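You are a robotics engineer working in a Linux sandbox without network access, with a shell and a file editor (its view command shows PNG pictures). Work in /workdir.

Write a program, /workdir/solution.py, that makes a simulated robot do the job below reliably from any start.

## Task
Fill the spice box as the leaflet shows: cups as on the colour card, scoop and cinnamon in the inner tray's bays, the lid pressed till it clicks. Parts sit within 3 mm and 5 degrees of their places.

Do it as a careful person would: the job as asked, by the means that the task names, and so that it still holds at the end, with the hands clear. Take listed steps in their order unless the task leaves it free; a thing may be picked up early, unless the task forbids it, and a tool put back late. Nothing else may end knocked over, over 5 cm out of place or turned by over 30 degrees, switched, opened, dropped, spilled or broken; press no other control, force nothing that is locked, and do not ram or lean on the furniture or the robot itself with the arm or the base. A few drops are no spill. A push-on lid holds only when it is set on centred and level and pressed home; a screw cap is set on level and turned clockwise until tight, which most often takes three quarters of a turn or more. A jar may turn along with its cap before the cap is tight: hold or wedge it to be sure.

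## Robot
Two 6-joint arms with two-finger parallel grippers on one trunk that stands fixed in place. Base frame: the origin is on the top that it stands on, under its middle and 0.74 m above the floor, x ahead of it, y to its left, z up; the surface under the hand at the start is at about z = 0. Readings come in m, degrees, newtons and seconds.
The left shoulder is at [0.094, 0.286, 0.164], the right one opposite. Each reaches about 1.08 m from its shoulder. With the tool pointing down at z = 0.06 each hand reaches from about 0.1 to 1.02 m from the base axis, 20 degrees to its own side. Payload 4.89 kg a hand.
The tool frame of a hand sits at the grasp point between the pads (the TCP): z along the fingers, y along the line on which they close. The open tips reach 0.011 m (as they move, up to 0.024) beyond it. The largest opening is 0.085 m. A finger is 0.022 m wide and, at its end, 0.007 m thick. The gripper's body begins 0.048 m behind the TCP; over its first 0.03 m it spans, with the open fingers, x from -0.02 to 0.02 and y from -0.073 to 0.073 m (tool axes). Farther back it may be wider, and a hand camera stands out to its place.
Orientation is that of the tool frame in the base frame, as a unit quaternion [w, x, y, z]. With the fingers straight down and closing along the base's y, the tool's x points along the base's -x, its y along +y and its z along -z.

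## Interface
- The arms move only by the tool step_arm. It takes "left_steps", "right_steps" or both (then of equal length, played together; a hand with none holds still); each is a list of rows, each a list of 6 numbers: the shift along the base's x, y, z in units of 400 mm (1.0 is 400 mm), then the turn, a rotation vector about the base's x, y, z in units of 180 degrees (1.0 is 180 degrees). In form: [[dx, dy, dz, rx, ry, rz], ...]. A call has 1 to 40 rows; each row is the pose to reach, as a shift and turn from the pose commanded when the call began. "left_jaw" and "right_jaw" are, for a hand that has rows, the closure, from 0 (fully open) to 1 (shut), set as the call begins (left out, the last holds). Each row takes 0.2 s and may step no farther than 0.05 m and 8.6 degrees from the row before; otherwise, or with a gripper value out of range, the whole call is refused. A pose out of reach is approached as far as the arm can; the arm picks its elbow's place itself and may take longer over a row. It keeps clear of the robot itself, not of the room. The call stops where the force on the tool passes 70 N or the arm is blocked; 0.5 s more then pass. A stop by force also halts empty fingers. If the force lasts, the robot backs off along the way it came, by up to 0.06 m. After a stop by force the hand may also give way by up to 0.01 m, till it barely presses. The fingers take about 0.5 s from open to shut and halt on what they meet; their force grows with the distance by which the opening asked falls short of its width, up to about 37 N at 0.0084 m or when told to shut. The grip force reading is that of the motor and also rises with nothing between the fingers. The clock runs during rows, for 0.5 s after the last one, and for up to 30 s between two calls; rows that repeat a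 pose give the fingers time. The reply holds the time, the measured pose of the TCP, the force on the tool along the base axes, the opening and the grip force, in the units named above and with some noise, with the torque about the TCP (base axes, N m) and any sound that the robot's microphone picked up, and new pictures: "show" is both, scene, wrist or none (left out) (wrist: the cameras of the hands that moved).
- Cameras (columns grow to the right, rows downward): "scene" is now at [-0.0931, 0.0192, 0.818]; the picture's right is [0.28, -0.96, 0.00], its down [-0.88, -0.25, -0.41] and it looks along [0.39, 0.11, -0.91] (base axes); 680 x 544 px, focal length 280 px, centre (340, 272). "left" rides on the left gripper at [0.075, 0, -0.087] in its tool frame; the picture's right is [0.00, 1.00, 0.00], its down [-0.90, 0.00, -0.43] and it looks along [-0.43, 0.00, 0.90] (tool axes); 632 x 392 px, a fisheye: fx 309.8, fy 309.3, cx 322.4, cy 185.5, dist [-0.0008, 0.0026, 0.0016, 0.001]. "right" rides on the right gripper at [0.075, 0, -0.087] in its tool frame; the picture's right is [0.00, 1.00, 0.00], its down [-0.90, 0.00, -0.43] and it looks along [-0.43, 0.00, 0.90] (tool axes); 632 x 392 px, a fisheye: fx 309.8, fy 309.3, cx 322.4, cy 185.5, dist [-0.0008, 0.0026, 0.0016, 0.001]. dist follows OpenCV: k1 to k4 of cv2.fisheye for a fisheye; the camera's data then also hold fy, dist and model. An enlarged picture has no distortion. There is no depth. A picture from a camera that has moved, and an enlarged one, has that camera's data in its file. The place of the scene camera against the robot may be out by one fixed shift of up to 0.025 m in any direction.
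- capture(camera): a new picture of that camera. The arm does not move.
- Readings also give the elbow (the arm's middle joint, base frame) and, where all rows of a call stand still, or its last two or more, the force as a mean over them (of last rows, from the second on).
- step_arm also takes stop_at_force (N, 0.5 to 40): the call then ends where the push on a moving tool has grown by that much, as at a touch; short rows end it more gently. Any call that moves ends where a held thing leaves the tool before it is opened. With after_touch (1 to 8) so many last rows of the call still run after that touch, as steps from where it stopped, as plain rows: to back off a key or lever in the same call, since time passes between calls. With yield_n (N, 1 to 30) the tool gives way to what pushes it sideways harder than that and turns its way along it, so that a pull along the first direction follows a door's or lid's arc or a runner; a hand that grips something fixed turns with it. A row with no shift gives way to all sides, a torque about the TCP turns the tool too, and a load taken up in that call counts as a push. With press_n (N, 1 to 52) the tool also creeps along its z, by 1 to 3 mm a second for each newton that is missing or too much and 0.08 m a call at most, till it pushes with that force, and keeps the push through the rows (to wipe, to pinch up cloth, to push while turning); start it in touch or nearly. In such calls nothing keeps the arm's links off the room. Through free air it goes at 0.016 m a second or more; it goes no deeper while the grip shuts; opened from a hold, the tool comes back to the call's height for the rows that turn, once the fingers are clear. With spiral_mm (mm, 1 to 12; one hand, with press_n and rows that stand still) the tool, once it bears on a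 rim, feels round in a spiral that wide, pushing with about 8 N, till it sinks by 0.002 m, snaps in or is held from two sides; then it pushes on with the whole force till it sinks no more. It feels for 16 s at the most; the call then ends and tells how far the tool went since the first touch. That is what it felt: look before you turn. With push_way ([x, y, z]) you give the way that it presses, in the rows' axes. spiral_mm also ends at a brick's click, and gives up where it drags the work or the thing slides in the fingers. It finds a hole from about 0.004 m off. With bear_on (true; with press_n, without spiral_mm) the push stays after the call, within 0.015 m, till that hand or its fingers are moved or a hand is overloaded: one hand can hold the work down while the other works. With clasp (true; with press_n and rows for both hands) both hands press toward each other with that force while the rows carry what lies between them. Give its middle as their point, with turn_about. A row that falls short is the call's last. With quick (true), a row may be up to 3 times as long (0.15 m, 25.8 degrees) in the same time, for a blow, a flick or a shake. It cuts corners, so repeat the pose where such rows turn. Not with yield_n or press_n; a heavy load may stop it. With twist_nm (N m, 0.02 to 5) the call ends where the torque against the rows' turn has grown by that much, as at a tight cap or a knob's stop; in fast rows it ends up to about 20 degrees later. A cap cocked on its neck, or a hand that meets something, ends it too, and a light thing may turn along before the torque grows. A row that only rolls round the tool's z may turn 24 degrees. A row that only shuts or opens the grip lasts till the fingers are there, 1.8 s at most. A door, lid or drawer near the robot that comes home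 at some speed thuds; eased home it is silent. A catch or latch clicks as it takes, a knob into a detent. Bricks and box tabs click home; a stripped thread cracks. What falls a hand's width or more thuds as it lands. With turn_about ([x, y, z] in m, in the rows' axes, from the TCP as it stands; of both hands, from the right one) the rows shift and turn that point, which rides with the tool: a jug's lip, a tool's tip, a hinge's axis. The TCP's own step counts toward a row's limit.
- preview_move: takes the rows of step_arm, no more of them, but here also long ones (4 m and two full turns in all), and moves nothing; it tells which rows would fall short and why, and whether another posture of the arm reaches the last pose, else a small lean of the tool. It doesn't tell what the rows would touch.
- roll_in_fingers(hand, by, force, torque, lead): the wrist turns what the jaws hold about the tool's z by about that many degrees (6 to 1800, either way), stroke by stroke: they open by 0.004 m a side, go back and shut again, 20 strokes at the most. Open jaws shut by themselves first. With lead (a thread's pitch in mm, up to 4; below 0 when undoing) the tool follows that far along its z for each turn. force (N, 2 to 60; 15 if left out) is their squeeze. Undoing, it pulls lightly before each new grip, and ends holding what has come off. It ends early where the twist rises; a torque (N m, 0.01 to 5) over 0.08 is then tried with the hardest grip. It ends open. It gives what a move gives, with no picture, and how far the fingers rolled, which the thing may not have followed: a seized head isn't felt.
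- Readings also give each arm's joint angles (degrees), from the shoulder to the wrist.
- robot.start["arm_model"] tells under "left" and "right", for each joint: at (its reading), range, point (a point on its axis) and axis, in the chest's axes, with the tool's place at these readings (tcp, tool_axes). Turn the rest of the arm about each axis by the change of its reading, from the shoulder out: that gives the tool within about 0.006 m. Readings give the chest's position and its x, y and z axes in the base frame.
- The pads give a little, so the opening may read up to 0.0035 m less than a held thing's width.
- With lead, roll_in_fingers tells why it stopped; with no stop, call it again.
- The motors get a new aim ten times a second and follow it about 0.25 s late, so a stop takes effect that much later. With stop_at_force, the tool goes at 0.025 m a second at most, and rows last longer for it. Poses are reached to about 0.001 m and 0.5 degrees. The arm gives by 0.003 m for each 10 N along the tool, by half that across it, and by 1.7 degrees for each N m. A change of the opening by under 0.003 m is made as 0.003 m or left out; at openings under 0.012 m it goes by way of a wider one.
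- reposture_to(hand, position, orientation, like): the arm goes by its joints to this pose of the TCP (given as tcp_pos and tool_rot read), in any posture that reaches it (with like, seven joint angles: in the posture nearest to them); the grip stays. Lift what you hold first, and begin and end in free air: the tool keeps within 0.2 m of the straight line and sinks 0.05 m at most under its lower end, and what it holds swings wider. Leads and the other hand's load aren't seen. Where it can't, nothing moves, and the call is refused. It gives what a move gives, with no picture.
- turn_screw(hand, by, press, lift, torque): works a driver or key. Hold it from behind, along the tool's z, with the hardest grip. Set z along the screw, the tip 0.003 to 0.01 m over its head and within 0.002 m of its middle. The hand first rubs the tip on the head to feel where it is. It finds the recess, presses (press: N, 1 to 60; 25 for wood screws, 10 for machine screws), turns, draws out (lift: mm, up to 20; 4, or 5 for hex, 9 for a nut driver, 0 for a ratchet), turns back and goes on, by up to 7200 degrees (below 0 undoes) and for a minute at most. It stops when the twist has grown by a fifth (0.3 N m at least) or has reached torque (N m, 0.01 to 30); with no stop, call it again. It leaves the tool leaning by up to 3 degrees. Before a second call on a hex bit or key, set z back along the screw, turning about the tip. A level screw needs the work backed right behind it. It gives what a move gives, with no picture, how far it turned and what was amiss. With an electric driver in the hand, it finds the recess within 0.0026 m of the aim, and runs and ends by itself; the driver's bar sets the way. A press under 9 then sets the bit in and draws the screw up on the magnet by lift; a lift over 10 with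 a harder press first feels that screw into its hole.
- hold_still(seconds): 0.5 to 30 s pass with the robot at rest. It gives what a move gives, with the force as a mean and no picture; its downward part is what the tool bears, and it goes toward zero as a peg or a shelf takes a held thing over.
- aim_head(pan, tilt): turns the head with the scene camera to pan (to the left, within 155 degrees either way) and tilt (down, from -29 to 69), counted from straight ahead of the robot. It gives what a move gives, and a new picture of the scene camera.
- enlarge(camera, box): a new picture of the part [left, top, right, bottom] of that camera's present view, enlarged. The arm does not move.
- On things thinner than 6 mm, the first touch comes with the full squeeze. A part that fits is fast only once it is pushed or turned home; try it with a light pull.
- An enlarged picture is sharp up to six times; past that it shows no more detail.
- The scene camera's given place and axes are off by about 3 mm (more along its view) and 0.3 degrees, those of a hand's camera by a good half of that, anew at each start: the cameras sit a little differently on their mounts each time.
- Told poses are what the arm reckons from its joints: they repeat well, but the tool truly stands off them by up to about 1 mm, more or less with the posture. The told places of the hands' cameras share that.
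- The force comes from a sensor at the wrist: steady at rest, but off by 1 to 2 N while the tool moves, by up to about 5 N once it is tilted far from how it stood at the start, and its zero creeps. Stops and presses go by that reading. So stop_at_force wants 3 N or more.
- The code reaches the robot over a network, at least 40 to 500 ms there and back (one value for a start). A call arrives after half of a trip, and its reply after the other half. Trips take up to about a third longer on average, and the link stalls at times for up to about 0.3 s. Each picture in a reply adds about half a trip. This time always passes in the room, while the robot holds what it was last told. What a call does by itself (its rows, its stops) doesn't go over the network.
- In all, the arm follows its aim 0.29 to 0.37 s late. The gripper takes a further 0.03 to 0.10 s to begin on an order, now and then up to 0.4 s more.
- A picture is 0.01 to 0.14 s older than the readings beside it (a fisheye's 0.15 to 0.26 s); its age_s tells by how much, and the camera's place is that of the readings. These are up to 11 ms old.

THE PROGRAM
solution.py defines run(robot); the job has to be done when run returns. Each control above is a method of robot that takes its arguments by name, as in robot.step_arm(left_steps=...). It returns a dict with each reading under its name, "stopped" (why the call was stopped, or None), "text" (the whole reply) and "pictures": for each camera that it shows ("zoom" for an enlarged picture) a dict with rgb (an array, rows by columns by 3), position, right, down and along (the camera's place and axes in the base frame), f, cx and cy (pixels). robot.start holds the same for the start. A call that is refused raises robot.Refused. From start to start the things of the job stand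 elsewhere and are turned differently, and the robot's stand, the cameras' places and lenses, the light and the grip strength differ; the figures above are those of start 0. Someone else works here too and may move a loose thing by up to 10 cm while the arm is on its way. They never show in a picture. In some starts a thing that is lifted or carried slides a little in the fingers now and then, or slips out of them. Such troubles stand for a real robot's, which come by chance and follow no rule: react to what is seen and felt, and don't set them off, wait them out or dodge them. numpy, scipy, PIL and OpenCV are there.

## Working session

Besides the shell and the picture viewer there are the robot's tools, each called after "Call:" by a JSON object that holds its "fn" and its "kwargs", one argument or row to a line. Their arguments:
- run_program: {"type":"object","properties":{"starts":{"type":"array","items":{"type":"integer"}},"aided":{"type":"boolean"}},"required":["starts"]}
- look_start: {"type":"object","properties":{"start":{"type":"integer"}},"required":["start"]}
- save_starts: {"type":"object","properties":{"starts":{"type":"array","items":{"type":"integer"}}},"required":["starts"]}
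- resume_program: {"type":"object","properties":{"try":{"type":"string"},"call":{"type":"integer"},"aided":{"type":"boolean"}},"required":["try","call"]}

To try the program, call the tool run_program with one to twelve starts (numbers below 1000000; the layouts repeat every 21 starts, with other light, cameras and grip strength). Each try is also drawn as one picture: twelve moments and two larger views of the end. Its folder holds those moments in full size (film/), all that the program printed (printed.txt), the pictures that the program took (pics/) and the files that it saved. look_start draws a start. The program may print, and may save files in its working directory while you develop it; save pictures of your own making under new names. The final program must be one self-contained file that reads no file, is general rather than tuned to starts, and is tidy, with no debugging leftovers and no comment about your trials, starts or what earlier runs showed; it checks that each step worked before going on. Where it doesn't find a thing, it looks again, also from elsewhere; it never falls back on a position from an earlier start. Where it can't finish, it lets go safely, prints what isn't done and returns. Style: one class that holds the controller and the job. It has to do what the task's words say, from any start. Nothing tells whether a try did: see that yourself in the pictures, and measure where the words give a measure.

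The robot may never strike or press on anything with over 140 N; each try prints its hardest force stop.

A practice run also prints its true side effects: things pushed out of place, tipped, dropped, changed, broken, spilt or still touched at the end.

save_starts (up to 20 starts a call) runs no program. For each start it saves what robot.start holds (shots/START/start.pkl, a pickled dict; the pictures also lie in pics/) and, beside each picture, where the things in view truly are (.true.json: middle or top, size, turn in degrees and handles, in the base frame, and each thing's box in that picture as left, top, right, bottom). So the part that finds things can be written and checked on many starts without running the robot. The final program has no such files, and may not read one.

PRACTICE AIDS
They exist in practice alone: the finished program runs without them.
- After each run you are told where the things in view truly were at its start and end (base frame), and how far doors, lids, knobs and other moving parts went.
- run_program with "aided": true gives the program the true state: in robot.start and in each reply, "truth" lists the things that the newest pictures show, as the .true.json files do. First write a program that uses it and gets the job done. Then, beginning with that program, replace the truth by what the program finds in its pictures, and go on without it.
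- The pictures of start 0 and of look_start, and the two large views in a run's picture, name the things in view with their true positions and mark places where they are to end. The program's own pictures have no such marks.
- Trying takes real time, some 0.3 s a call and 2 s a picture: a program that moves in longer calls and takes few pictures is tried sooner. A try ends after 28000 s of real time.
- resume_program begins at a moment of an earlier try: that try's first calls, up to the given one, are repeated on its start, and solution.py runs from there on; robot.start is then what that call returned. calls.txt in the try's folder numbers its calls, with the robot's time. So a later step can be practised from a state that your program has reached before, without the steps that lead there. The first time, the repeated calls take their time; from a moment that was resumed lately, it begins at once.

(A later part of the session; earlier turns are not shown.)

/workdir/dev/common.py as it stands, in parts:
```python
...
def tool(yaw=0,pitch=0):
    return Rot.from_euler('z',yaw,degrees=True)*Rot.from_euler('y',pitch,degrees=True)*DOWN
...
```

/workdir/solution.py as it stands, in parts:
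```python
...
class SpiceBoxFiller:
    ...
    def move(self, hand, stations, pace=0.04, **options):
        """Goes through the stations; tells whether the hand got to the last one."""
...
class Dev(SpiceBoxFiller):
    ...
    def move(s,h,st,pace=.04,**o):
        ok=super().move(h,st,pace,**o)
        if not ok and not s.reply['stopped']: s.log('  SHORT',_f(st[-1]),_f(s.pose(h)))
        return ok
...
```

```bash
cd /workdir; sed -n 600,840p dev/sol.py; cat dev/hook.py
```

```text
            cells = edges[:, :2] @ self.axes([0, 0, 0, yaw, 0, 0])[:2, :2].T / CELL
            blobs = np.exp(-(np.arange(-size, size + 1) - cells[..., None]) ** 2 / 1.5)
            doubled = self.heading(2 * (yaw + self.bearing(edges[:, 3:].T)))
            stencil = np.float32([(blobs[:, 0].T * share) @ blobs[:, 1] for share in doubled.T])
            weight = np.hypot(*stencil)
            across, along, shown = (cv2.filter2D(image, -1, kernel, borderType=cv2.BORDER_CONSTANT)
                                    for image, kernel in zip((*grain, seen), (*stencil, weight)))
            score = (across + along) / np.maximum(shown, 0.7 * weight.sum())
            yaws[score > best] = yaw
            best = np.maximum(best, score)
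        peaks = sorted(zip(*np.nonzero((best == ndimage.maximum_filter(best, 21)) & (best > 0.3))), key=lambda peak: -best[peak])
        return [np.array([*grid[peak][:2], floor, yaws[peak], 0, 0]) for peak in peaks[:15]]

    def find(self, view, name):
        """Searches a picture for a thing, and notes its place once an enlarged picture bears it out."""
        seat = SEAT[self.kind(name)]
        for floor in (0, seat) if seat > 0.01 and "box" in self.places else (0,):
            for guess in self.candidates(view, name, floor):
                guess[2] = seat * ("box" in self.places and np.hypot(*(guess - self.places["box"])[:2]) < BOX_RADIUS)
                guess = self.measure(view, name, guess, 0.4, 0.8)
                if guess is not None and self.colour_fits(view, name, guess):
                    close = self.closer(view, name, guess)
                    pose = self.measure(close, name, guess, 0.6, 0.8)
                    if pose is not None and self.colour_fits(close, name, pose):
                        self.places[name] = pose
                        return True
        return False

    def measure(self, view, name, guess, needed=0.5, shown=0.3):
        """The pose of a thing that stands near the guess, or None if it is not there.

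        The needed share of its outline has to agree, of which at least the share shown counts as visible.
        """
        pose, agreement = self.fit(view, name, guess, shown)
        return np.r_[pose[:2], guess[2], pose[3], 0, 0] if agreement >= needed else None

    def outline(self, view, name, pose):
        """The thing's edge points as the camera sees them, their normals, and its upward axis."""
        edges, turn = self.shapes[name]["edges"], self.axes(pose)
        rays = edges[..., :3] - (view["position"] - pose[:3]) @ turn
        outermost = edges[np.arange(len(edges)), ((rays[..., :2] * edges[..., 3:]).sum(-1) / rays[..., 2]).argmin(1)]
        return outermost[:, :3] @ turn.T + pose[:3], outermost[:, 3:] @ turn[:, :2].T, turn[:, 2]

    def trace(self, view, name, pose, reach):
        """Finds the edge in the picture near each visible point of the outline.

        Gives the points, the planes through camera and edge, the points' distances from them and the edges' strength.
        """
        points, normals, up = self.outline(view, name, pose)
        steps = np.arange(-reach - 0.002, reach + 0.0021, 0.0002)
        along = np.cross(normals, up)
        probes = points[:, None] + steps[:, None] * normals[:, None]
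        profile = np.mean([self.sample(view, probes + aside * along[:, None]) for aside in (-0.001, 0, 0.001)], 0)
        fall = -5 * ndimage.gaussian_filter1d(profile @ self.shapes[name]["mix"], 2.5, order=1)
        fall *= ((fall > np.roll(fall, 1, 1)) & (fall >= np.roll(fall, -1, 1)) & (fall > 0)
                 & (np.abs(steps) <= reach) & self.visible(view, probes))
        found = np.arange(len(points)), (fall * np.exp(-(steps / reach) ** 2)).argmax(1)
        planes = np.cross(probes[found] - view["position"], along)
        planes /= np.linalg.norm(planes, axis=1, keepdims=True)
        misses = (planes * (points - view["position"])).sum(1)
        seen = self.visible(view, points)
        return points[seen], planes[seen], misses[seen], fall[found][seen]

    @staticmethod
    def solve(slopes, misses, strength, drift, slack, reach):
        """A robust least squares step; slack tells how far each unknown is likely to drift from its guess."""
        step = np.zeros(len(slack))
        for _ in range(5):
            weights = np.clip(strength / 0.2, 0, 1) / (1 + ((misses + slopes @ step) / (0.7 * reach)) ** 2) ** 2 * 1e6
            step = -np.linalg.solve((slopes.T * weights) @ slopes + np.diag(slack ** -2.0),
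                                    (slopes.T * weights) @ misses + drift / slack ** 2)
        return step

    def fit(self, view, name, guess, shown=0.3):
        """Draws the thing's outline onto its edges; gives the pose and the share of the outline that agrees."""
        pose = np.array(guess, float)
        for reach in (0.007, 0.004, 0.002, 0.0015):
            points, planes, misses, strength = self.trace(view, name, pose, reach)
            hinges = np.radians([[0, 0, 1], [*self.heading(pose[3] + 90), 0], self.axes(pose)[:, 0]])
            slopes = np.c_[planes, np.cross(points - pose[:3], planes) @ hinges.T]
            step = self.solve(slopes, misses, strength, pose - guess, POSE_SLACK, reach)
            pose += step
        tolerance = 0.0006 + 0.6 * np.linalg.norm(pose[:3] - view["position"]) / view["f"]
        agrees = (np.abs(misses + slopes @ step) < tolerance) & (strength > 0.04)
        return pose, agrees.sum() / max(len(agrees), shown * len(self.shapes[name]["edges"]))

    # ------------------------------------------------------------------ moving

    def pose(self, hand):
        w, *vector = self.reply[hand + "_tool_rot"]
        turn = Rotation.from_matrix(Rotation.from_quat([*vector, w]).as_matrix() @ DOWN)
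        return self.unwound(hand, np.r_[self.reply[hand + "_tcp_pos"], turn.as_euler("ZYX", degrees=True)])

    def wrist(self, hand, pose):
        """Where the wrist stands, seen from above and from the arm's base."""
        return self.backed(pose, 0.242)[:2] - self.base[hand]

    def arm_bearing(self, hand, pose):
        wrist = self.wrist(hand, pose)
        aside = np.degrees(np.arcsin(min(1, 0.134 / np.hypot(*wrist))))
        return self.bearing(wrist) + (aside if hand == "left" else -aside)

    def unwound(self, hand, pose):
        """The same pose, with the yaw counted as the last joint has to turn for it."""
        bearing = self.arm_bearing(hand, pose)
        return np.r_[pose[:3], bearing + self.wrap(pose[3] - bearing), pose[4:]]

    def in_reach(self, hand, pose):
        return (WRIST_NEAREST < np.hypot(*self.wrist(hand, pose)) < WRIST_FARTHEST
                and abs(self.wrap(pose[3] - self.arm_bearing(hand, pose))) < 160)

    def arch(self, hand, start, end, height=CRUISE):
        """Stations up from start, across and down to end; a wide swing goes round the front of the base."""
        start, top = (self.unwound(hand, self.raised(pose, height)) for pose in (start, end))
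        first, last = (self.bearing(self.wrist(hand, pose)) for pose in (start, top))
        middle = (start + top) / 2
        middle[:2] += 0.3 * self.heading((first + last) / 2) - self.wrist(hand, middle)
        return [start, middle, top, end] if abs(last - first) > 110 else [start, top, end]

    def route(self, hand, stations, pace, turn=8.0):
        """Evenly paced poses through the stations that keep the wrist away from the arm's base."""
        stations, poses = [self.unwound(hand, station) for station in stations], []
        for start, end in zip(stations, stations[1:]):
            line = np.linspace(start, end, 31)
            wrists = np.array([self.wrist(hand, pose) for pose in line])
            radii = np.hypot(*wrists.T)
            least = np.minimum(0.28, np.min([radii[i] + 0.4 * np.hypot(*(wrists - wrists[i]).T) for i in (0, -1)], 0))
            line[:, :2] += wrists * np.maximum(0, least / radii - 1)[:, None]
            moves = np.diff(line, axis=0)
            effort = np.r_[0, np.cumsum(np.maximum(np.linalg.norm(moves[:, :3], axis=1) / pace,
                                                   np.linalg.norm(moves[:, 3:], axis=1) / turn) + 1e-9)]
            marks = np.linspace(0, effort[-1], int(effort[-1] + 1.99))[1:]
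            poses += list(np.transpose([np.interp(marks, effort, column) for column in line.T]))
        return poses

    def rows(self, hand, poses):
        now = self.pose(hand)
        return [[*(pose[:3] - now[:3]) / 0.4, *Rotation.from_matrix(self.axes(pose) @ self.axes(now).T).as_rotvec() / np.pi]
                for pose in poses]

    def can_visit(self, hand, *ends):
        stations = [self.pose(hand)]
        for end in ends:
            stations += self.arch(hand, stations[-1], end)
        rows = self.rows(hand, self.route(hand, stations, 0.12, 35) + stations[-1:])
        try:
            return "every row is in reach" in self.robot.preview_move(**{hand + "_steps": rows})["text"]
        except self.robot.Refused:
            return False

    def step(self, hand, rows, opening=None, **options):
        if opening is not None:
            options[hand + "_jaw"] = float(np.clip(1 - opening / OPEN, 0, 1))
        self.reply = self.robot.step_arm(**{hand + "_steps": rows}, **options)
        self.clicked |= "snap" in str(self.reply.get("heard"))
        return not self.reply["stopped"]

    def move(self, hand, stations, pace=0.04, **options):
        """Goes through the stations; tells whether the hand got to the last one."""
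        poses = self.route(hand, [self.pose(hand), *stations], pace)
        if not poses and "opening" in options:
            poses = stations[-1:]
        for first in range(0, len(poses), 38):
            part = poses[first:first + 38]
            if (not self.step(hand, self.rows(hand, part + part[-1:]), **options)
                    or np.linalg.norm(self.pose(hand)[:3] - part[-1][:3]) > 0.005):
                return False
        return True

    def travel(self, hand, end, **options):
        return self.move(hand, self.arch(hand, self.pose(hand), end), **options)

    def lower(self, end):
        """Goes down gently till end or a touch; gives the height that is left."""
        near = end + [0, 0, np.clip(self.pose(self.hand)[2] - end[2], 0, 0.008), 0, 0, 0]
        if self.move(self.hand, [near], 0.005, stop_at_force=4):
            drop = (end[2] - self.pose(self.hand)[2]) / 0.4
            self.step(self.hand, [[0, 0, share * drop, 0, 0, 0] for share in (0.25, 0.5, 0.75, 1, 1)], stop_at_force=4)
        return self.pose(self.hand)[2] - end[2]

    def set_opening(self, opening):
        self.step(self.hand, [[0] * 6] * 4, opening)

    def change_to(self, hand):
        if self.hand != hand:
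            other = HANDS[hand == "left"]
            self.travel(other, PARKED[other])
            self.hand = hand

    def use(self, hand):
        self.change_to(hand)
        if hand not in self.mount:
            self.calibrate()
            self.change_to(hand)

    # ------------------------------------------------------------------ geometry

    @staticmethod
    def kind(name):
        return "cup" if name in CUPS else name

    @staticmethod
    def tip(opening):
        """How far the fingertips reach beyond the TCP."""
        return np.interp(opening, [0.021, 0.035, 0.047, 0.059, OPEN], [0.0243, 0.0232, 0.0215, 0.0193, 0.011])

    @staticmethod
    def heading(angle):
        return np.stack([np.cos(np.radians(angle)), np.sin(np.radians(angle))], -1)

    @staticmethod
    def bearing(vector):
        return np.degrees(np.arctan2(vector[1], vector[0]))

    @staticmethod
    def wrap(angle, period=360):
        return (angle + period / 2) % period - period / 2

    @staticmethod
    def axes(pose):
        return Rotation.from_euler("ZYX", pose[3:], degrees=True).as_matrix()

    def backed(self, pose, distance):
        return np.r_[pose[:3] + distance * self.axes(pose)[:, 2], pose[3:]]

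    def raised(self, pose, height):
        """The pose drawn back along the fingers till it is at least that high."""
        return self.backed(pose, max(0, height - pose[2]) / self.axes(pose)[2, 2])

    def carried(self, pose, start, end):
        """Where the pose gets to if it is fixed to something that goes from start to end."""
        turn = self.axes(end) @ self.axes(start).T
        angles = Rotation.from_matrix(turn @ self.axes(pose)).as_euler("ZYX", degrees=True)
        return np.r_[end[:3] + turn @ (pose[:3] - start[:3]), angles]


def run(robot):
    SpiceBoxFiller(robot).run()


# ---- dev harness (logging only)
import pickle, sys, traceback
_N={'salt':'salt cup','cardamom':'cardamom cup','chilli':'chilli cup','turmeric':'turmeric cup','cumin':'cumin cup','coriander':'coriander cup','mustard':'mustard seed cup','tray':'inner tray','cinnamon':'cinnamon bundle','scoop':'spice scoop','lid':'spice box lid','box':'spice box'}
_LOG=open('log.txt','w'); _REC=[]
def _f(p): return '['+' '.join(['%.4f'%x for x in p[:3]]+['%.0f'%x for x in p[3:5]])+']'
class _Rob:
    def __init__(s,r,o): s._r=r; s._o=o; s.start=r.start; s.Refused=r.Refused; s.n=0
    def __getattr__(s,k):
        def call(**a):
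            s.n+=1
            try: r=getattr(s._r,k)(**a)
            except s.Refused as e: s._o.log('REFUSED',k,str(e)[:200]); raise
            for t in r.get('truth') or []:
                o=s._o.true.get(t['name']); mine=s._o.held==t['name']
                if o and not mine and (np.abs(np.subtract(o['centre'],t['centre'])).max()>.0045 or abs(o['tilt']-t['tilt'])>4): s._o.log('  JUMP',t['name'],o['centre'],o['yaw'],'->',t['centre'],t['yaw'],'tilt',t['tilt'])
                s._o.true[t['name']]=t
                if mine and not s._o.load: s._o.held=None
            if k in('capture','enlarge'): s._o.lasttruth=r.get('truth')
            if k=='preview_move' and 'every row' not in r['text']: s._o.log('  preview',r['text'][:130].replace('\n',' '))
            if k=='step_arm':
                h='left' if 'left_steps' in a else 'right'
                if r['stopped']: s._o.log('  STOP',r['stopped'][:75],r[h+'_tcp_pos'],r[h+'_force'],r[h+'_gripper_width'])
                if r.get('heard'): s._o.log('  HEARD',r['heard'])
            return r
        return call
class Dev(SpiceBoxFiller):
    def __init__(s,robot):
        s.true={t['name']:t for t in robot.start.get('truth') or []}; s.held=None; s.rec={}; s.data=[]; s.lasttruth=None
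        super().__init__(_Rob(robot,s))
    def log(s,*a): print('%4d %6.1f'%(s.robot.n,s.reply['time']),*a,file=_LOG,flush=True)
    def rel(s,p):
        h=s.pose(s.hand); return (s.axes([0,0,0,h[3],0,0]).T@(p[:3]-h[:3])*1e3)
    def trel(s,n):
        t=s.tpose(n); return np.r_[s.rel(t),t[4]] if t is not None else np.full(4,np.nan)
    def set_down(s,target):
        l=s.load; n=l['name']; s.rec=dict(name=n,hand=s.hand,w=l['grip']['width'],target=target,yaw=l['hand'][3],seen=s.rel(l['thing']),held=s.trel(n),leave=s.carried(l['hand'],l['thing'],target),box=s.places['box'].copy(),tbox=s.tpose('box'))
        return super().set_down(target)
    def set_opening(s,o):
        n=s.load and s.load['name']
        if n: s.rec.update(down=s.trel(n),at=s.pose(s.hand),F=s.reply[s.hand+'_force'])
        super().set_opening(o)
        if n: s.rec.update(open=s.trel(n))
    def tpose(s,n):
        t=s.true.get(_N[n]); return None if t is None else np.array([*t['centre'][:2],t['foot_top_z'][0],t['yaw'],t['tilt'],0])
    def err(s,n,p):
        t=s.tpose(n)
        if t is None: return ''
        d=(p-t)[:3]*1e3
        return 'err(%.1f %.1f %.1f%s%s)'%(*d,' %.1fdeg'%s.wrap(p[3]-t[3],SYMMETRY[n]) if n in SYMMETRY else '',' TILT %d'%t[4] if t[4]>1 else '')
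    def view_of(s,p):
        v=super().view_of(p); v['id']=len(s.data); fr=sys._getframe(2)
        while fr.f_code.co_name in('look','look_into_box','<listcomp>','sight'): fr=fr.f_back
        s.data.append(dict({k:x for k,x in v.items() if k not in('log','rgb')},png=cv2.imencode('.png',p['rgb'],[cv2.IMWRITE_PNG_COMPRESSION,1])[1],truth=s.lasttruth,tag=fr.f_code.co_name,hand=s.hand,n=s.robot.n,fits=[],load=s.load and dict(s.load),box=s.places.get('box',np.zeros(0)).copy(),wood=None)); return v
    def fit(s,v,n,g,sl=.3):
        p,q=super().fit(v,n,g,sl); fr=sys._getframe(1); fr=fr.f_back if fr.f_code.co_name=='measure' else fr; fr=fr.f_back if fr.f_code.co_name in('<listcomp>','follow') else fr; who=fr.f_code.co_name
        d=s.data[v['id']]; d['fits'].append((who,n,np.array(g),sl,p,q)); d['wood']=v['wood']
        if who!='calibrate' and not(who=='find' and v.get('model')=='fisheye') and not(who=='inspect' and q>.7 and np.abs(p-g)[:2].max()<.0004):
            s.log('  fit #%d'%v['id'],who,n,_f(p),'q %.2f'%q,'d(%.1f %.1f %.1f %.1f %.1f %.1f)'%(*(p-g)[:3]*1e3,*(p-g)[3:]),s.err(n,p))
        return p,q
    def calibrate(s):
        super().calibrate(); m=s.mount[s.hand]; s.log('calib',s.hand,(m[:3]*1e3).round(1),np.degrees(m[3:]).round(2),s.err('box',s.places['box']))
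    def pick(s,n,grip,take):
        s.log('PICK',n,s.hand,'w',grip['width'],_f(take)); ok=super().pick(n,grip,take); s.held=_N[n] if ok else None; s.log('  picked',ok,'w',s.reply[s.hand+'_gripper_width'],'dz %.1f'%((s.pose(s.hand)[2]-take[2])*1e3)); return ok
    def place(s,leave,spot):
        s.log('  to',_f(leave),'spot' if spot is not None else ''); ok=super().place(leave,spot)
        if not ok: s.log('  PLACE FAILED')
        return ok
    def locate(s,n): s.log('LOCATE',n); super().locate(n)
    def set_aside(s): s.log('SET ASIDE'); super().set_aside()
    def let_go(s):
        n=s.load['name']; s.log('  let go',_f(s.pose(s.hand)),'F',s.reply[s.hand+'_force'],'w',s.reply[s.hand+'_gripper_width']); super().let_go()
        r=s.rec; r.setdefault('name',n); r.update(end=s.tpose(n),tbox2=s.tpose('box')); _REC.append(r); s.rec={}
        if 'seen' in r: s.log('  rel seen',r['seen'].round(1),'held',r['held'].round(1),'down',r['down'].round(1),'open',r['open'].round(1),'track',((r['at']-r['leave'])[:3]*1e3).round(1))
    def inspect(s):
        super().inspect(); s.log('  inspect',' '.join('%s(%.1f %.1f%s)'%(n[:4],*(s.places[n]-s.goal(n))[:2]*1e3,' %.1fd'%s.wrap((s.places[n]-s.goal(n))[3],SYMMETRY[n]) if n in SYMMETRY else '') for n in s.contents() if not s.covered(n)))
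    def move(s,h,st,pace=.04,**o):
        ok=super().move(h,st,pace,**o)
        if not ok and not s.reply['stopped']: s.log('  SHORT',_f(st[-1]),_f(s.pose(h)))
        return ok
def run(robot):
    d=Dev(robot)
    try: d.run()
    except Exception: traceback.print_exc(file=sys.stdout)
    pickle.dump(d.data,open('data.pkl','wb')); pickle.dump(_REC,open('rec.pkl','wb')); print('END tries',{k:v for k,v in d.tries.items() if v!=1})
```

```bash
cd /workdir; cat runs/012_start0/printed.txt | head -80
```

```text
back 3 extent 6.4 moved [ 0.    -0.006  0.   ] [-0.1, 2.0, 2.4] 0.0167
back 6 extent 7.6 moved [ 0.    -0.005  0.   ] [-0.1, 1.3, 0.4] 0.0167
back 9 extent 12.1 moved [ 0.    -0.008  0.   ] [-0.1, 1.5, 1.4] 0.0167
back 12 extent 12.8 moved [ 0.    -0.008  0.   ] [0.4, 0.9, 1.0] 0.0167
back 16 extent 14.0 moved [ 0.    -0.007  0.   ] [-0.1, 0.5, 0.2] 0.0167
back 20 extent 14.0 moved [ 0.    -0.005  0.   ] [0.0, 1.2, 0.7] 0.0167
back 26 extent 13.4 moved [ 0.    -0.001  0.   ] [-0.6, 1.2, 0.5] 0.0167
back 33 extent 16.0 moved [0. 0. 0.] [0.2, -0.1, -0.2] 0.0167
back 40 extent 19.2 moved [0. 0. 0.] [-0.1, 0.1, -0.1] 0.0167
side 5 extent 11.2 moved [ 0.    -0.002  0.   ] [-0.2, 0.7, 0.4] 0.0167
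side 12 extent 11.4 moved [ 0.    -0.003  0.   ] [-0.5, -0.4, 0.0] 0.0167
side 20 extent 11.7 moved [ 0.    -0.003  0.   ] [0.1, 0.1, -0.2] 0.0167
side 30 extent 11.7 moved [ 0.    -0.003  0.   ] [-0.7, 0.6, 0.0] 0.0167
side 40 extent 11.0 moved [ 0.    -0.002  0.   ] [-0.2, 0.8, 0.2] 0.0167
0.0555 0.56 in ([0.4, -0.1, -36.3], 0, 0.0, [-0.2, 0.0, 0.1], 0.0167)
   open ([0.3, -0.1, -36.6], 0, 0.0, [-0.1, 0.3, 0.7], 0.0388)
   lift ([0.2, 0.1, -36.8], 0, 0.01, [-0.1, -0.1, -0.4], 0.0384)
   down ([0.1, 0.2, -36.1], 0, 0.0, [0.1, -0.3, 1.0], 0.0384)
   rel 0.64 ([0.1, -2.4, -36.8], 1, 0.0, [-0.1, 0.0, 3.2], 0.0308)
   rel 0.7 ([-0.1, -3.3, -35.9], 2, 0.0, [-0.5, -0.5, 3.7], 0.0247)
   rel 0.8 ([-0.2, -6.5, -37.3], 0, 0.0, [-0.1, 0.2, 3.6], 0.0167)
0.0575 0.56 in ([0.2, 0.7, -38.4], 0, 0.0, [0.0, -0.1, -0.3], 0.0167)
   open ([0.3, -0.3, -37.2], 0, 0.001, [0.1, 0.1, -1.2], 0.0384)
   lift ([0.5, -0.5, -37.6], 0, 0.011, [-0.4, 0.1, -1.2], 0.0384)
   down ([0.5, -0.6, -37.6], 0, 0.0, [0.5, 0.0, 0.2], 0.0384)
   rel 0.64 ([0.6, -0.6, -37.6], 0, 0.0, [0.0, -0.2, -0.2], 0.0304)
   rel 0.7 ([0.5, -0.6, -37.5], 0, 0.0, [0.0, -0.1, 0.0], 0.0243)
   rel 0.8 ([0.5, -0.6, -37.5], 0, 0.0, [0.1, -0.3, 0.0], 0.0175)
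0.0555 0.6 in ([0.1, 0.3, -37.0], 0, 0.0, [0.2, -0.1, 0.1], 0.0175)
   open ([0.1, 0.3, -36.9], 0, 0.0, [0.2, -0.2, -0.6], 0.0346)
   lift ([0.1, 0.5, -37.0], 0, 0.009, [-0.1, 0.1, -1.2], 0.0346)
   down ([0.2, -0.6, -36.6], 0, 0.0, [-0.7, -0.1, 3.4], 0.0346)
   rel 0.64 ([0.1, 0.4, -36.9], 0, 0.0, [-0.4, -0.2, 3.5], 0.0293)
   rel 0.7 ([0.1, -0.7, -36.1], 0, 0.0, [0.1, 0.2, 0.4], 0.0239)
   rel 0.8 ([0.2, -0.6, -36.0], 0, 0.0, [0.2, 0.0, 0.0], 0.016)
0.0575 0.6 in ([-0.1, 0.5, -38.9], 0, 0.0, [0.0, 0.3, -0.1], 0.016)
   open ([0.0, 0.5, -37.7], 1, 0.0, [-0.4, 0.3, -0.7], 0.0334)
   lift ([0.3, 0.6, -38.3], 1, 0.009, [0.3, -0.3, -1.5], 0.0334)
   down ([0.2, 0.6, -38.1], 0, 0.0, [0.2, -0.3, 0.6], 0.0334)
   rel 0.64 ([0.3, -0.4, -37.8], 0, 0.0, [-0.1, 0.0, -0.5], 0.0312)
   rel 0.7 ([0.3, -0.3, -37.8], 0, 0.0, [0.2, -0.4, -0.5], 0.0243)
   rel 0.8 ([0.3, -0.3, -37.7], 0, 0.0, [-0.3, -0.1, -0.7], 0.0171)
0.053 0.6 in ([0.0, 0.4, -33.8], 0, 0.0, [-0.4, -0.3, -0.3], 0.0171)
   open ([0.1, -0.2, -34.8], 0, 0.0, [-1.0, -0.2, 2.8], 0.0304)
   lift ([0.2, 0.0, -43.8], 0, 0.0, [0.2, -0.2, -0.4], 0.0334)
   down ([0.2, -0.5, -41.2], 0, 0.0, [-6.0, -1.0, 21.1], 0.035)
STOP stopped in row 1 (left hand): the force on the tool passed its limit at 70 N (the readings are from after the stop); the commanded pose is now the measured one
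   rel 0.64 ([-0.5, 0.6, -36.8], 0, 0.0, [-0.4, 0.4, 1.0], 0.0296)
   rel 0.7 ([-0.4, 0.6, -37.0], 0, 0.0, [-0.6, -0.3, 0.1], 0.0255)
   rel 0.8 ([-0.4, 0.6, -36.9], 0, 0.0, [-0.5, 0.0, -0.2], 0.0167)
0.051 0.62 in ([0.1, -0.3, -31.9], 0, 0.0, [-0.2, -0.1, 0.1], 0.0167)
   open ([0.1, -0.3, -31.5], 0, 0.0, [0.0, -0.4, -0.7], 0.0327)
   lift ([0.5, 0.0, -31.1], 0, 0.01, [0.0, -0.1, -1.2], 0.0327)
   down ([0.1, -0.3, -31.7], 0, 0.0, [0.3, -0.1, 0.3], 0.0327)
   rel 0.64 ([0.2, -0.3, -30.7], 0, 0.0, [0.0, -0.5, -0.2], 0.0312)
   rel 0.7 ([0.1, -0.3, -31.0], 0, 0.0, [-0.1, -0.3, 0.6], 0.0239)
   rel 0.8 ([0.1, -0.3, -31.0], 0, 0.0, [0.0, -0.5, -0.1], 0.0171)
```

```bash
cd /workdir; grep -h -E "PICK|picked|rel seen|FAILED|SET ASIDE|JUMP" runs/020_start10/log.txt | cut -c1-200 | head -70; echo; grep -h -E "PICK|picked|rel seen|FAILED|SET ASIDE|JUMP" runs/020_start11/log.txt | cut -c1-200
```

```text
  57   68.4 PICK salt left w 0.03 [0.3117 0.3783 0.0506 -15 0]
  65   80.7   picked True w 0.0304 dz -0.3
  74   99.6   rel seen [  0.3  -0.5 -50.3] held [  0.4  -0.1 -50.9   1. ] down [  0.4   0.8 -50.1   1. ] open [  0.4   0.7 -50.1   0. ] track [ 0.6 -0.8 -0.2]
  81  102.8 PICK cardamom left w 0.054 [0.2007 0.2384 0.0311 -60 5]
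  89  114.8   picked True w 0.0551 dz 0.2
  98  131.2   rel seen [ -0.7  -0.  -31.3] held [ -0.7   0.  -30.9   0. ] down [ -0.6  -0.2 -31.4   0. ] open [ -0.6  -0.2 -31.4   0. ] track [0.2 0.2 0.1]
 105  134.6 PICK cardamom left w 0.03 [0.2000 0.2000 0.0506 -60 0]
 113  145.7   picked True w 0.0304 dz 0.4
 122  163.3   rel seen [  0.5   0.3 -51. ] held [  0.7  -0.  -50.8   0. ] down [  0.3  -0.5 -51.    0. ] open [  0.3  -0.4 -51.    0. ] track [-0.2 -0.1  0. ]
 129  166.2 PICK chilli left w 0.03 [0.4154 0.1524 0.0506 -120 0]
 137  177.5   picked True w 0.03 dz 0.1
 146  195.6   rel seen [  0.    0.4 -50.7] held [  1.2  -0.6 -50.8   2. ] down [  1.5  -0.6 -50.8   1. ] open [  1.5  -0.6 -50.8   0. ] track [-0.  -0.3  0.1]
 154  200.4 PICK turmeric left w 0.03 [0.4821 0.4275 0.0506 -120 0]
 162  213.2   picked True w 0.0304 dz -0.1
 171  232.8   rel seen [ -1.4   0.1 -50.5] held [  0.4  -0.5 -50.3   0. ] down [  0.8   0.3 -50.7   0. ] open [  0.8   0.3 -50.6   0. ] track [ 0.3 -0.7  0.2]
 178  237.8 PICK cumin left w 0.054 [0.0878 0.2072 0.0318 -75 10]
 186  249.7   picked True w 0.0551 dz 0.6
 195  266.0   rel seen [ -2.3   0.1 -32.4] held [ -2.5  -0.5 -32.2   0. ] down [ -2.7  -0.3 -32.4   0. ] open [ -2.7  -0.3 -32.3   0. ] track [ 0.5 -0.2 -0. ]
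 203  270.6 PICK cumin left w 0.03 [0.0800 0.1600 0.0506 -60 0]
 211  281.7   picked True w 0.03 dz 1.5
 220  298.2   rel seen [-117.7  -25.8 -141.8] held [-118.   -25.9 -141.8    0. ] down [-117.   -26.6  -55.6    0. ] open [-117.   -26.6  -55.6    0. ] track [ 0.1  0.1 -0.5]
 237  307.4 PICK cumin left w 0.03 [0.0819 0.1590 0.0506 -60 0]
 245  318.5   picked True w 0.0304 dz 1.5
 249  323.8 SET ASIDE
 256  337.1   rel seen [ -28.9  -51.4 -142.3] held [ -28.3  -51.5 -142.3    0. ] down [-29.1 -50.9 -51.7   0. ] open [-29.1 -50.9 -51.7   0. ] track [-0.5 -0.1 -0.4]
 256  337.1   PLACE FAILED
 269  345.1 PICK cumin left w 0.03 [0.0815 0.1589 0.0506 -60 0]
 277  355.8   picked True w 0.0304 dz 1.0
 286  372.2   rel seen [-115.4  -26.6 -141.7] held [-115.3  -26.8 -141.7    0. ] down [-114.7  -24.6  -55.9    0. ] open [-114.5  -25.7  -55.9    0. ] track [-0.5 -0.1  0.3]
 303  381.4 PICK cumin left w 0.03 [0.0825 0.1576 0.0506 -60 0]
 311  392.6   picked True w 0.0304 dz 0.3
 320  409.4   rel seen [  0.4  -0.3 -50.9] held [  0.5   0.1 -51.3   1. ] down [  0.4   0.5 -51.1   1. ] open [  0.4   0.5 -51.    0. ] track [0.5 0.3 0.2]
 327  412.2 PICK coriander left w 0.03 [0.3232 0.2630 0.0506 -120 0]
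 335  423.9   picked True w 0.0304 dz 0.9
 344  441.0   rel seen [-220.6   -4.7 -141.9] held [-219.5   -5.2 -141.9    0. ] down [-219.6   -4.5  -55.2    0. ] open [-219.6   -4.5  -55.2    0. ] track [-0.3  0.1 -0.3]
 361  450.9 PICK coriander left w 0.03 [0.3263 0.2632 0.0506 -120 0]
 369  462.4   picked True w 0.03 dz 0.1
 378  479.7   rel seen [ -0.4   0.8 -50.7] held [  0.8   0.2 -51.3   1. ] down [  1.3   0.  -50.9   1. ] open [  1.3   0.  -50.9   0. ] track [-0.1 -0.3  0.2]
 385  483.4 PICK mustard left w 0.03 [0.3835 0.0603 0.0506 -15 0]
 393  494.9   picked True w 0.0307 dz -0.1
 402  511.5   rel seen [ -0.3  -1.  -50.5] held [  0.6   0.9 -50.4   1. ] down [  0.7   0.4 -50.6   1. ] open [  0.7   0.4 -50.6   0. ] track [ 0.5 -0.3  0.1]
 428  539.0 PICK tray right w 0.021 [0.2189 -0.2153 0.0353 60 0]
 436  551.2   picked True w 0.0208 dz 0.8
 445  566.8   rel seen [ -0.6  -0.9 -36.1] held [ -0.3   0.3 -36.5   0. ] down [ -0.2   0.3 -36.3   0. ] open [ -0.1   0.3 -36.2   0. ] track [-0.1 -0.4  0.2]
 457  569.9 PICK cinnamon right w 0.072 [0.2887 -0.5072 0.0243 58 15]
 465  583.8   picked True w 0.0719 dz -0.1
 474  601.2   rel seen [ -2.9   0.7 -24.2] held [ -1.8   0.3 -24.3   0. ] down [ -2.3   0.3 -24.2   0. ] open [ -2.3   0.3 -24.2   0. ] track [ 0.3  0.4 -0. ]
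 481  606.3 PICK scoop right w 0.012 [0.5064 -0.3299 0.0307 70 0]
 489  619.4   picked True w 0.0119 dz 0.0
 493  627.4 SET ASIDE
 500  641.2   rel seen [-460.8 -427.3 -120.7] held [  5.1   0.7 -30.7   0. ] down [  5.7   0.2 -30.7   0. ] open [  5.7   0.2 -30.6   0. ] track [ 0.  -0.5  0. ]
 500  641.2   PLACE FAILED
 513  655.5 PICK scoop left w 0.012 [0.0808 0.1339 0.0307 -89 0]
 521  668.9   picked True w 0.0119 dz 0.2
 530  683.6   rel seen [ -4.9   0.3 -30.9] held [ -5.4  -0.3 -30.6   0. ] down [ -5.5  -0.6 -31.    0. ] open [ -5.5  -0.6 -31.    0. ] track [ 0.1 -0.5  0.1]
 538  687.8 PICK lid left w 0.028 [0.4579 -0.1478 0.0447 -60 0]
 546  699.9   picked True w 0.0277 dz -0.4
 555  714.9   rel seen [ -0.    0.2 -44.3] held [ -0.7  -0.  -43.9   0. ] down [ -0.8  -0.6 -44.6   0. ] open [ -0.7  -0.5 -44.6   0. ] track [-0.3 -0.3  0.3]

  62   95.9 PICK salt left w 0.03 [0.0793 0.1166 0.0506 -105 0]
  70  109.8   picked True w 0.0307 dz -0.5
  79  129.4   rel seen [ -1.6  -0.2 -50.1] held [  0.1   0.8 -50.6   2. ] down [ -0.2   1.2 -50.3   1. ] open [ -0.1   1.3 -50.1   0. ] track [ 0.3 -0.6  0.2]
  87  135.2 PICK cardamom left w 0.03 [0.4778 0.3886 0.0506 -30 0]
  95  149.8   picked True w 0.0312 dz 0.1
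 104  170.3   rel seen [  0.4  -1.1 -50.7] held [  1.1  -0.1 -50.6   1. ] down [  1.3  -0.7 -50.9   1. ] open [  1.3  -0.7 -50.9   0. ] track [0.  0.1 0.2]
 111  173.8 PICK chilli left w 0.03 [0.3751 0.3963 0.0506 -105 0]
 119  188.2   picked True w 0.0305 dz 0.7
 121  190.3   JUMP cardamom cup [0.327, 0.049, 0.023] 140.0 -> [0.333, 0.048, 0.023] 146.0 tilt 0
 123  196.2 SET ASIDE
 131  212.6   rel seen [-445.9  -28.1 -141.5] held [ -86.1   55.3 -137.5    0. ] down [-85.5  55.3 -47.4   0. ] open [-85.5  55.3 -47.4   0. ] track [0.  0.2 0.1]
 131  212.6   PLACE FAILED
```

```bash
cd /workdir; cat runs/012_start0/solution.py | tail -70; grep -n "step_arm" runs/020_start10/calls.txt | sed -n 40,44p | cut -c1-400
```

```text
import numpy as np, cv2, pickle, time
from scipy.spatial.transform import Rotation as Rot
def q2R(q): return Rot.from_quat([q[1],q[2],q[3],q[0]])
DOWN=Rot.from_quat([0,1,0,0])
def tool(yaw=0,pitch=0):
    return Rot.from_euler('z',yaw,degrees=True)*Rot.from_euler('y',pitch,degrees=True)*DOWN
class X:
    def __init__(s,robot):
        s.r=robot; s.last=robot.start
        s.p={h:np.array(s.last[h+'_tcp_pos']) for h in('left','right')}
        s.R={h:q2R(s.last[h+'_tool_rot']) for h in('left','right')}
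        s.n=0
    def move(s,h,p,R=None,step=0.04,jaw=None,**kw):
        p=np.array(p,float); R=s.R[h] if R is None else R
        d=p-s.p[h]; rv=(R*s.R[h].inv()).as_rotvec()
        n=int(max(1,np.ceil(np.linalg.norm(d)/step),np.ceil(np.degrees(np.linalg.norm(rv))/8)))
        rows=[list(d*(i+1)/n/0.4)+list(rv*(i+1)/n/np.pi) for i in range(n)]
        rows+= [rows[-1]]*kw.pop('hold',1)
        a={h+'_steps':rows}
        if jaw is not None:a[h+'_jaw']=jaw
        r=s.r.step_arm(**a,**kw); s.last=r
        s.p[h]=p; s.R[h]=R
        if r['stopped']:
            print('STOP',r['stopped']); s.p[h]=np.array(r[h+'_tcp_pos']); s.R[h]=q2R(r[h+'_tool_rot'])
        return r
    def save(s,name,r):
        for c,p in r['pictures'].items():
            cv2.imwrite(f'{name}_{c}.png',p['rgb'][:,:,::-1])
        pickle.dump(r,open(name+'.pkl','wb'))
def proj(p,P):
    d=np.array(P,float)-p['position']; c=np.stack([d@p['right'],d@p['down'],d@p['along']],-1)
    if p.get('model')=='fisheye':
        r=np.hypot(c[...,0],c[...,1]); th=np.arctan2(r,c[...,2]); k=p['dist']
        td=th*(1+k[0]*th**2+k[1]*th**4+k[2]*th**6+k[3]*th**8); s=td/np.maximum(r,1e-9)
        return np.stack([p['cx']+p['f']*c[...,0]*s,p['cy']+p['fy']*c[...,1]*s],-1)
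    return np.stack([p['cx']+p['f']*c[...,0]/c[...,2],p['cy']+p['f']*c[...,1]/c[...,2]],-1)
def brief(r,h,names=()):
    s=f"t={r['time']} p={r[h+'_tcp_pos']} F={r[h+'_force']} T={r[h+'_wrist_torque']} w={r[h+'_gripper_width']} gf={r[h+'_gripper_force']} stop={r['stopped']}"
    for t in r.get('truth',[]):
        if t['name'] in names: s+=f"\n      {t['name']} {t['centre']} yaw {t['yaw']} tilt {t['tilt']} z {t['foot_top_z']}"
    for l in r['text'].split('\n'):
        if 'sound' in l or 'heard' in l: s+='\n   '+l
    return s
def run(robot):
    x=X(robot); h='left'
    def T(n): return np.array([t for t in x.last['truth'] if t['name']==n][0]['centre'])
    x.move('right',[0.4,-0.35,0.35])
    x.move(h,[0.27,0.25,0.2],tool(0),jaw=0.8,show='both')
    for yaw,name in((0,'back'),(90,'side')):
      x.move(h,[*x.p[h][:2],0.15],tool(yaw))
      for d in (3,6,9,12,16,20,26,33,40) if yaw==0 else (5,12,20,30,40):
        b=T('spice box'); z=0.074+0.0243-d/1000
        ext=0.0085+0.007+d*0.0005 if yaw==0 else 0.014
        x.move(h,[b[0],b[1]+0.093+ext+0.004,x.p[h][2]],hold=0); x.move(h,[b[0],b[1]+0.093+ext+0.004,z],hold=0)
        r=x.move(h,[b[0],b[1]+0.093+(ext-0.009 if yaw==0 else 0.008),z],step=0.003,hold=1)
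        print(name,d,'extent %.1f'%(1000*(r[h+'_tcp_pos'][1]-T('spice box')[1]-0.092-(r[h+'_gripper_width']/2 if yaw==0 else 0))),'moved',(T('spice box')-b).round(3),r[h+'_force'],r[h+'_gripper_width'])
    x.move(h,[*x.p[h][:2],0.15]); x.move(h,[0.4,0.35,0.15],tool(0))
    def rel(r,n):
        t=[t for t in r['truth'] if t['name']==n][0]
        return (np.round(1000*(np.array(t['centre'])-r[h+'_tcp_pos']),1).tolist(),t['tilt'],t['foot_top_z'][0],r[h+'_force'],r[h+'_gripper_width'])
    n='salt cup'
    for z,j in((0.0555,0.56),(0.0575,0.56),(0.0555,0.6),(0.0575,0.6),(0.053,0.6),(0.051,0.62)):
        c=T(n); x.move(h,[c[0],c[1],0.08],jaw=0.8,hold=0)
        r=x.move(h,[c[0],c[1],z],step=0.01); print(z,j,'in',rel(r,n))
        r=x.move(h,x.p[h],jaw=j,hold=3); print('   open',rel(r,n))
        r=x.move(h,x.p[h]+[0,0,0.01]); print('   lift',rel(r,n))
        r=x.move(h,x.p[h]-[0,0,0.011],step=0.005); print('   down',rel(r,n))
        for k in (0.64,0.7,0.8):
            r=x.move(h,x.p[h],jaw=k,hold=1); print('   rel',k,rel(r,n))
        x.move(h,[*x.p[h][:2],0.08],hold=0)
114:114 147.4 s step_arm
115:115 150.7 s step_arm
118:118 153.5 s step_arm
119:119 157.5 s step_arm
120:120 159.3 s step_arm
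```

```bash
cd /workdir; mkdir -p dev/exp; sed -n '1,/^def run/p' runs/012_start0/solution.py | sed '$d' > dev/exp/base.py; cat > dev/exp/e1.py <<'EOF'
def run(robot):
    x=X(robot); h='left'; n='salt cup'
    def TT(n): return [t for t in x.last['truth'] if t['name']==n][0]
    def T(n): return np.array(TT(n)['centre'])
    x.move('right',[0.4,-0.35,0.35])
    c=T(n); print(c)
    x.move(h,[c[0],c[1],0.2],tool(0),jaw=0.9,show='both')
    def rel(r):
        t=TT(n); d=1000*(np.array(t['centre'])-r[h+'_tcp_pos'])
        return '(%.1f %.1f %.1f t%d)'%(d[0],d[1],d[2]-19,t['tilt'])
    # touch
    for k in range(2):
        x.move(h,[c[0],c[1],0.056],step=0.02)
        r=x.move(h,[c[0],c[1],0.044],step=0.002,stop_at_force=3); print('touch',r[h+'_tcp_pos'],r[h+'_force'],r[h+'_gripper_width'])
        r=robot.hold_still(seconds=0.5); print('touch',r[h+'_tcp_pos'],r[h+'_force'])
    home=c.copy()
    trials=[(z,w) for w in (0.027,0.030,0.033,0.036) for z in (0.049,0.050,0.051,0.052)]+[(z,w) for w in (0.035,0.039,0.043) for z in (0.0565,0.058,0.0595)]
    for z,w in trials:
        if TT(n)['tilt']>10: print('tipped'); break
        c=T(n); x.move(h,[*x.p[h][:2],0.075],hold=0,jaw=0.9); x.move(h,[c[0],c[1],0.070],hold=0)
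        r=x.move(h,[c[0],c[1],z],step=0.004); z0=r[h+'_tcp_pos'][2]
        r=x.move(h,x.p[h],jaw=1-w/0.085,hold=3); s='z %.1f w %.0f | %.1f open %s w%.1f F%.1f gf%.1f'%(z*1e3,w*1e3,z0*1e3,rel(r),r[h+'_gripper_width']*1e3,r[h+'_force'][2],r[h+'_gripper_force'])
        r=x.move(h,x.p[h]+[0,0,0.008],step=0.004); s+=' lift %s F%.1f'%(rel(r),r[h+'_force'][2])
        held=TT(n)['foot_top_z'][0]>0.004
        if held:
            for a in (0.02,0.05):
                u=a/0.4
                r=x.last=robot.step_arm(left_steps=[[0,0,u,0,0,0],[0]*6,[0,0,u,0,0,0],[0]*6,[u,0,0,0,0,0],[-u,0,0,0,0,0],[0,u,0,0,0,0],[0,-u,0,0,0,0],[0]*6,[0]*6],quick=True); s+=' shake '+rel(r)
            held=TT(n)['foot_top_z'][0]>0.004
        if held:
            gap=TT(n)['foot_top_z'][0]
            r=x.move(h,x.p[h]-[0,0,min(gap,0.008)-0.0015],step=0.003); s+=' down %s'%rel(r)
            r=x.move(h,x.p[h],jaw=0.9,hold=3); s+=' rel %s'%rel(r)
        else: s+=' LOST'; x.move(h,x.p[h]+[0,0,0.02],hold=0)
        print(s)
EOF
cat dev/exp/base.py dev/exp/e1.py > solution.py
```

```text
(no output)
```

Call:
{"fn": "run_program", "kwargs": {
  "starts": [0],
  "aided": true
}}

```text
start 0: the program ran to its end; ended at 347 s after 202 calls; force stops 0; side effects: none; picture: runs/021_start0/film.png
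truly, at the start (base frame, m): spice box middle [0.273, 0.119, 0.037], turned -95.0 degrees; salt cup middle [0.455, 0.379, 0.019], turned 13.0 degrees; turmeric cup middle [0.439, 0.511, 0.019], turned 155.0 degrees; chilli cup middle [0.466, 0.179, 0.019], turned -10.0 degrees; cardamom cup middle [0.294, 0.419, 0.019], turned -36.0 degrees; mustard seed cup middle [0.466, 0.278, 0.019], turned 59.0 degrees; coriander cup middle [0.251, 0.31, 0.019], turned -68.0 degrees; cumin cup middle [0.111, 0.28, 0.019], turned 176.0 degrees; inner tray middle [0.175, -0.142, 0.014], turned 11.0 degrees; spice scoop middle [0.479, -0.249, 0.007], turned 157.0 degrees; cinnamon bundle middle [0.424, -0.153, 0.009], turned -165.0 degrees; spice box lid middle [0.473, 0.01, 0.02], turned -90.0 degrees; colour card middle [0.682, -0.035, 0.124], turned -90.0 degrees; spice box leaflet middle [0.662, 0.347, 0.133], turned -89.0 degrees
truly, at the end (base frame, m): spice box middle [0.273, 0.119, 0.037], turned -95.0 degrees; salt cup middle [0.476, 0.398, 0.019], turned 34.0 degrees; turmeric cup middle [0.439, 0.511, 0.019], turned 155.0 degrees; chilli cup middle [0.466, 0.179, 0.019], turned -10.0 degrees; cardamom cup middle [0.294, 0.419, 0.019], turned -36.0 degrees; mustard seed cup middle [0.466, 0.278, 0.019], turned 59.0 degrees; coriander cup middle [0.251, 0.31, 0.019], turned -68.0 degrees; cumin cup middle [0.111, 0.28, 0.019], turned 176.0 degrees; inner tray middle [0.175, -0.142, 0.014], turned 11.0 degrees; spice scoop middle [0.479, -0.249, 0.007], turned 157.0 degrees; cinnamon bundle middle [0.424, -0.153, 0.009], turned -165.0 degrees; spice box lid middle [0.473, 0.01, 0.02], turned -90.0 degrees; spice box leaflet middle [0.662, 0.347, 0.133], turned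 -89.0 degrees
-60.0 t0) F-0.9 LOST
z 49.0 w 33 | 49.0 open (-0.1 -0.1 -48.9 t0) w33.4 F-0.7 gf0.1 lift (0.2 0.1 -48.7 t0) F-1.1 shake (0.8 0.2 -48.6 t0) shake (0.4 -0.6 -48.8 t0) down (0.5 -0.1 -48.4 t0) rel (-0.5 -0.1 -50.4 t0)
z 50.0 w 33 | 49.7 open (-0.1 0.5 -49.7 t0) w33.4 F-0.2 gf0.0 lift (0.1 0.4 -49.7 t0) F-1.4 shake (0.1 0.1 -49.6 t0) shake (0.3 0.4 -50.4 t0) down (0.5 0.2 -50.2 t0) rel (-0.6 0.1 -52.2 t0)
z 51.0 w 33 | 50.8 open (0.2 0.0 -50.7 t0) w33.4 F-0.1 gf0.1 lift (0.1 0.1 -50.9 t0) F-1.2 shake (0.2 0.5 -50.8 t0) shake (0.4 -0.1 -50.9 t0) down (-0.1 -0.3 -50.8 t0) rel (-0.1 0.7 -51.8 t0)
z 52.0 w 33 | 51.7 open (0.0 -0.3 -52.9 t0) w33.4 F2.2 gf0.0 lift (0.1 -0.1 -57.9 t0) F-0.9 LOST
z 49.0 w 36 | 49.2 open (0.9 -0.1 -49.0 t1) w37.6 F-0.4 gf0.2 lift (-0.9 -0.3 -57.0 t1) F-0.4 LOST
z 50.0 w 36 | 61.5 open (10.5 7.8 -62.1 t0) w36.1 F-0.1 gf0.0 lift (10.6 7.4 -60.8 t0) F7.9 LOST
z 51.0 w 36 | 51.2 open (-0.1 -0.2 -50.0 t1) w36.5 F-1.0 gf0.1 lift (-0.3 -0.1 -49.9 t1) F-1.3 shake (-0.7 -0.2 -50.2 t1) shake (-0.3 -0.2 -49.3 t1) down (0.0 0.5 -50.4 t1) rel (0.9 -0.5 -52.4 t0)
z 52.0 w 36 | 51.7 open (0.2 0.7 -52.2 t0) w33.8 F-0.1 gf0.0 lift (0.2 0.2 -57.6 t0) F-1.0 LOST
z 56.5 w 35 | 56.2 open (-0.8 -0.3 -56.3 t1) w35.0 F-0.3 gf0.1 lift (-0.3 -0.1 -56.3 t1) F-1.0 shake (1.2 0.1 -56.9 t3) shake (1.4 -0.1 -57.2 t4) LOST
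z 58.0 w 35 | 62.1 open (14.0 0.5 -62.3 t0) w35.3 F-0.2 gf0.1 lift (14.3 0.3 -65.7 t0) F-0.6 LOST
z 59.5 w 35 | 59.8 open (-0.4 -0.2 -61.2 t0) w34.6 F3.8 gf0.0 lift (0.5 0.1 -67.4 t0) F-0.9 LOST
z 56.5 w 39 | 56.2 open (-0.1 -0.2 -55.0 t0) w39.9 F-1.1 gf0.1 lift (0.2 0.1 -55.1 t0) F-1.2 shake (0.2 -0.2 -54.7 t0) shake (0.4 -0.3 -54.8 t0) down (0.4 -0.2 -55.0 t0) rel (-0.6 -0.2 -58.0 t0)
z 58.0 w 39 | 57.8 open (0.0 -0.1 -56.5 t0) w40.3 F-0.7 gf0.0 lift (0.1 0.0 -56.5 t0) F-1.3 shake (-0.5 -0.3 -56.5 t0) shake (-0.4 -0.1 -57.2 t0) down (-0.5 0.0 -57.2 t0) rel (1.5 8.0 -59.3 t0)
z 59.5 w 39 | 59.6 open (0.1 -0.3 -60.5 t0) w39.5 F2.9 gf0.0 lift (0.2 -0.1 -67.0 t0) F-0.6 LOST
z 56.5 w 43 | 56.9 open (0.1 -0.1 -55.4 t0) w44.5 F-1.1 gf0.0 lift (0.0 -0.2 -55.2 t0) F-1.3 shake (0.0 -0.1 -55.2 t0) shake (0.1 -0.5 -55.2 t0) down (0.2 -0.2 -55.0 t0) rel (0.2 -0.2 -58.0 t0)
z 58.0 w 43 | 57.9 open (0.1 -0.5 -55.6 t0) w43.7 F-0.7 gf0.0 lift (0.3 -0.1 -55.6 t0) F-1.2 shake (-0.4 0.1 -55.6 t0) shake (-0.3 0.1 -56.5 t0) down (-0.7 0.4 -56.2 t0) rel (0.3 -2.6 -59.3 t0)
z 59.5 w 43 | 59.7 open (0.1 -0.3 -60.2 t0) w43.7 F1.4 gf0.1 lift (0.4 -0.2 -67.3 t0) F-0.7 LOST
```

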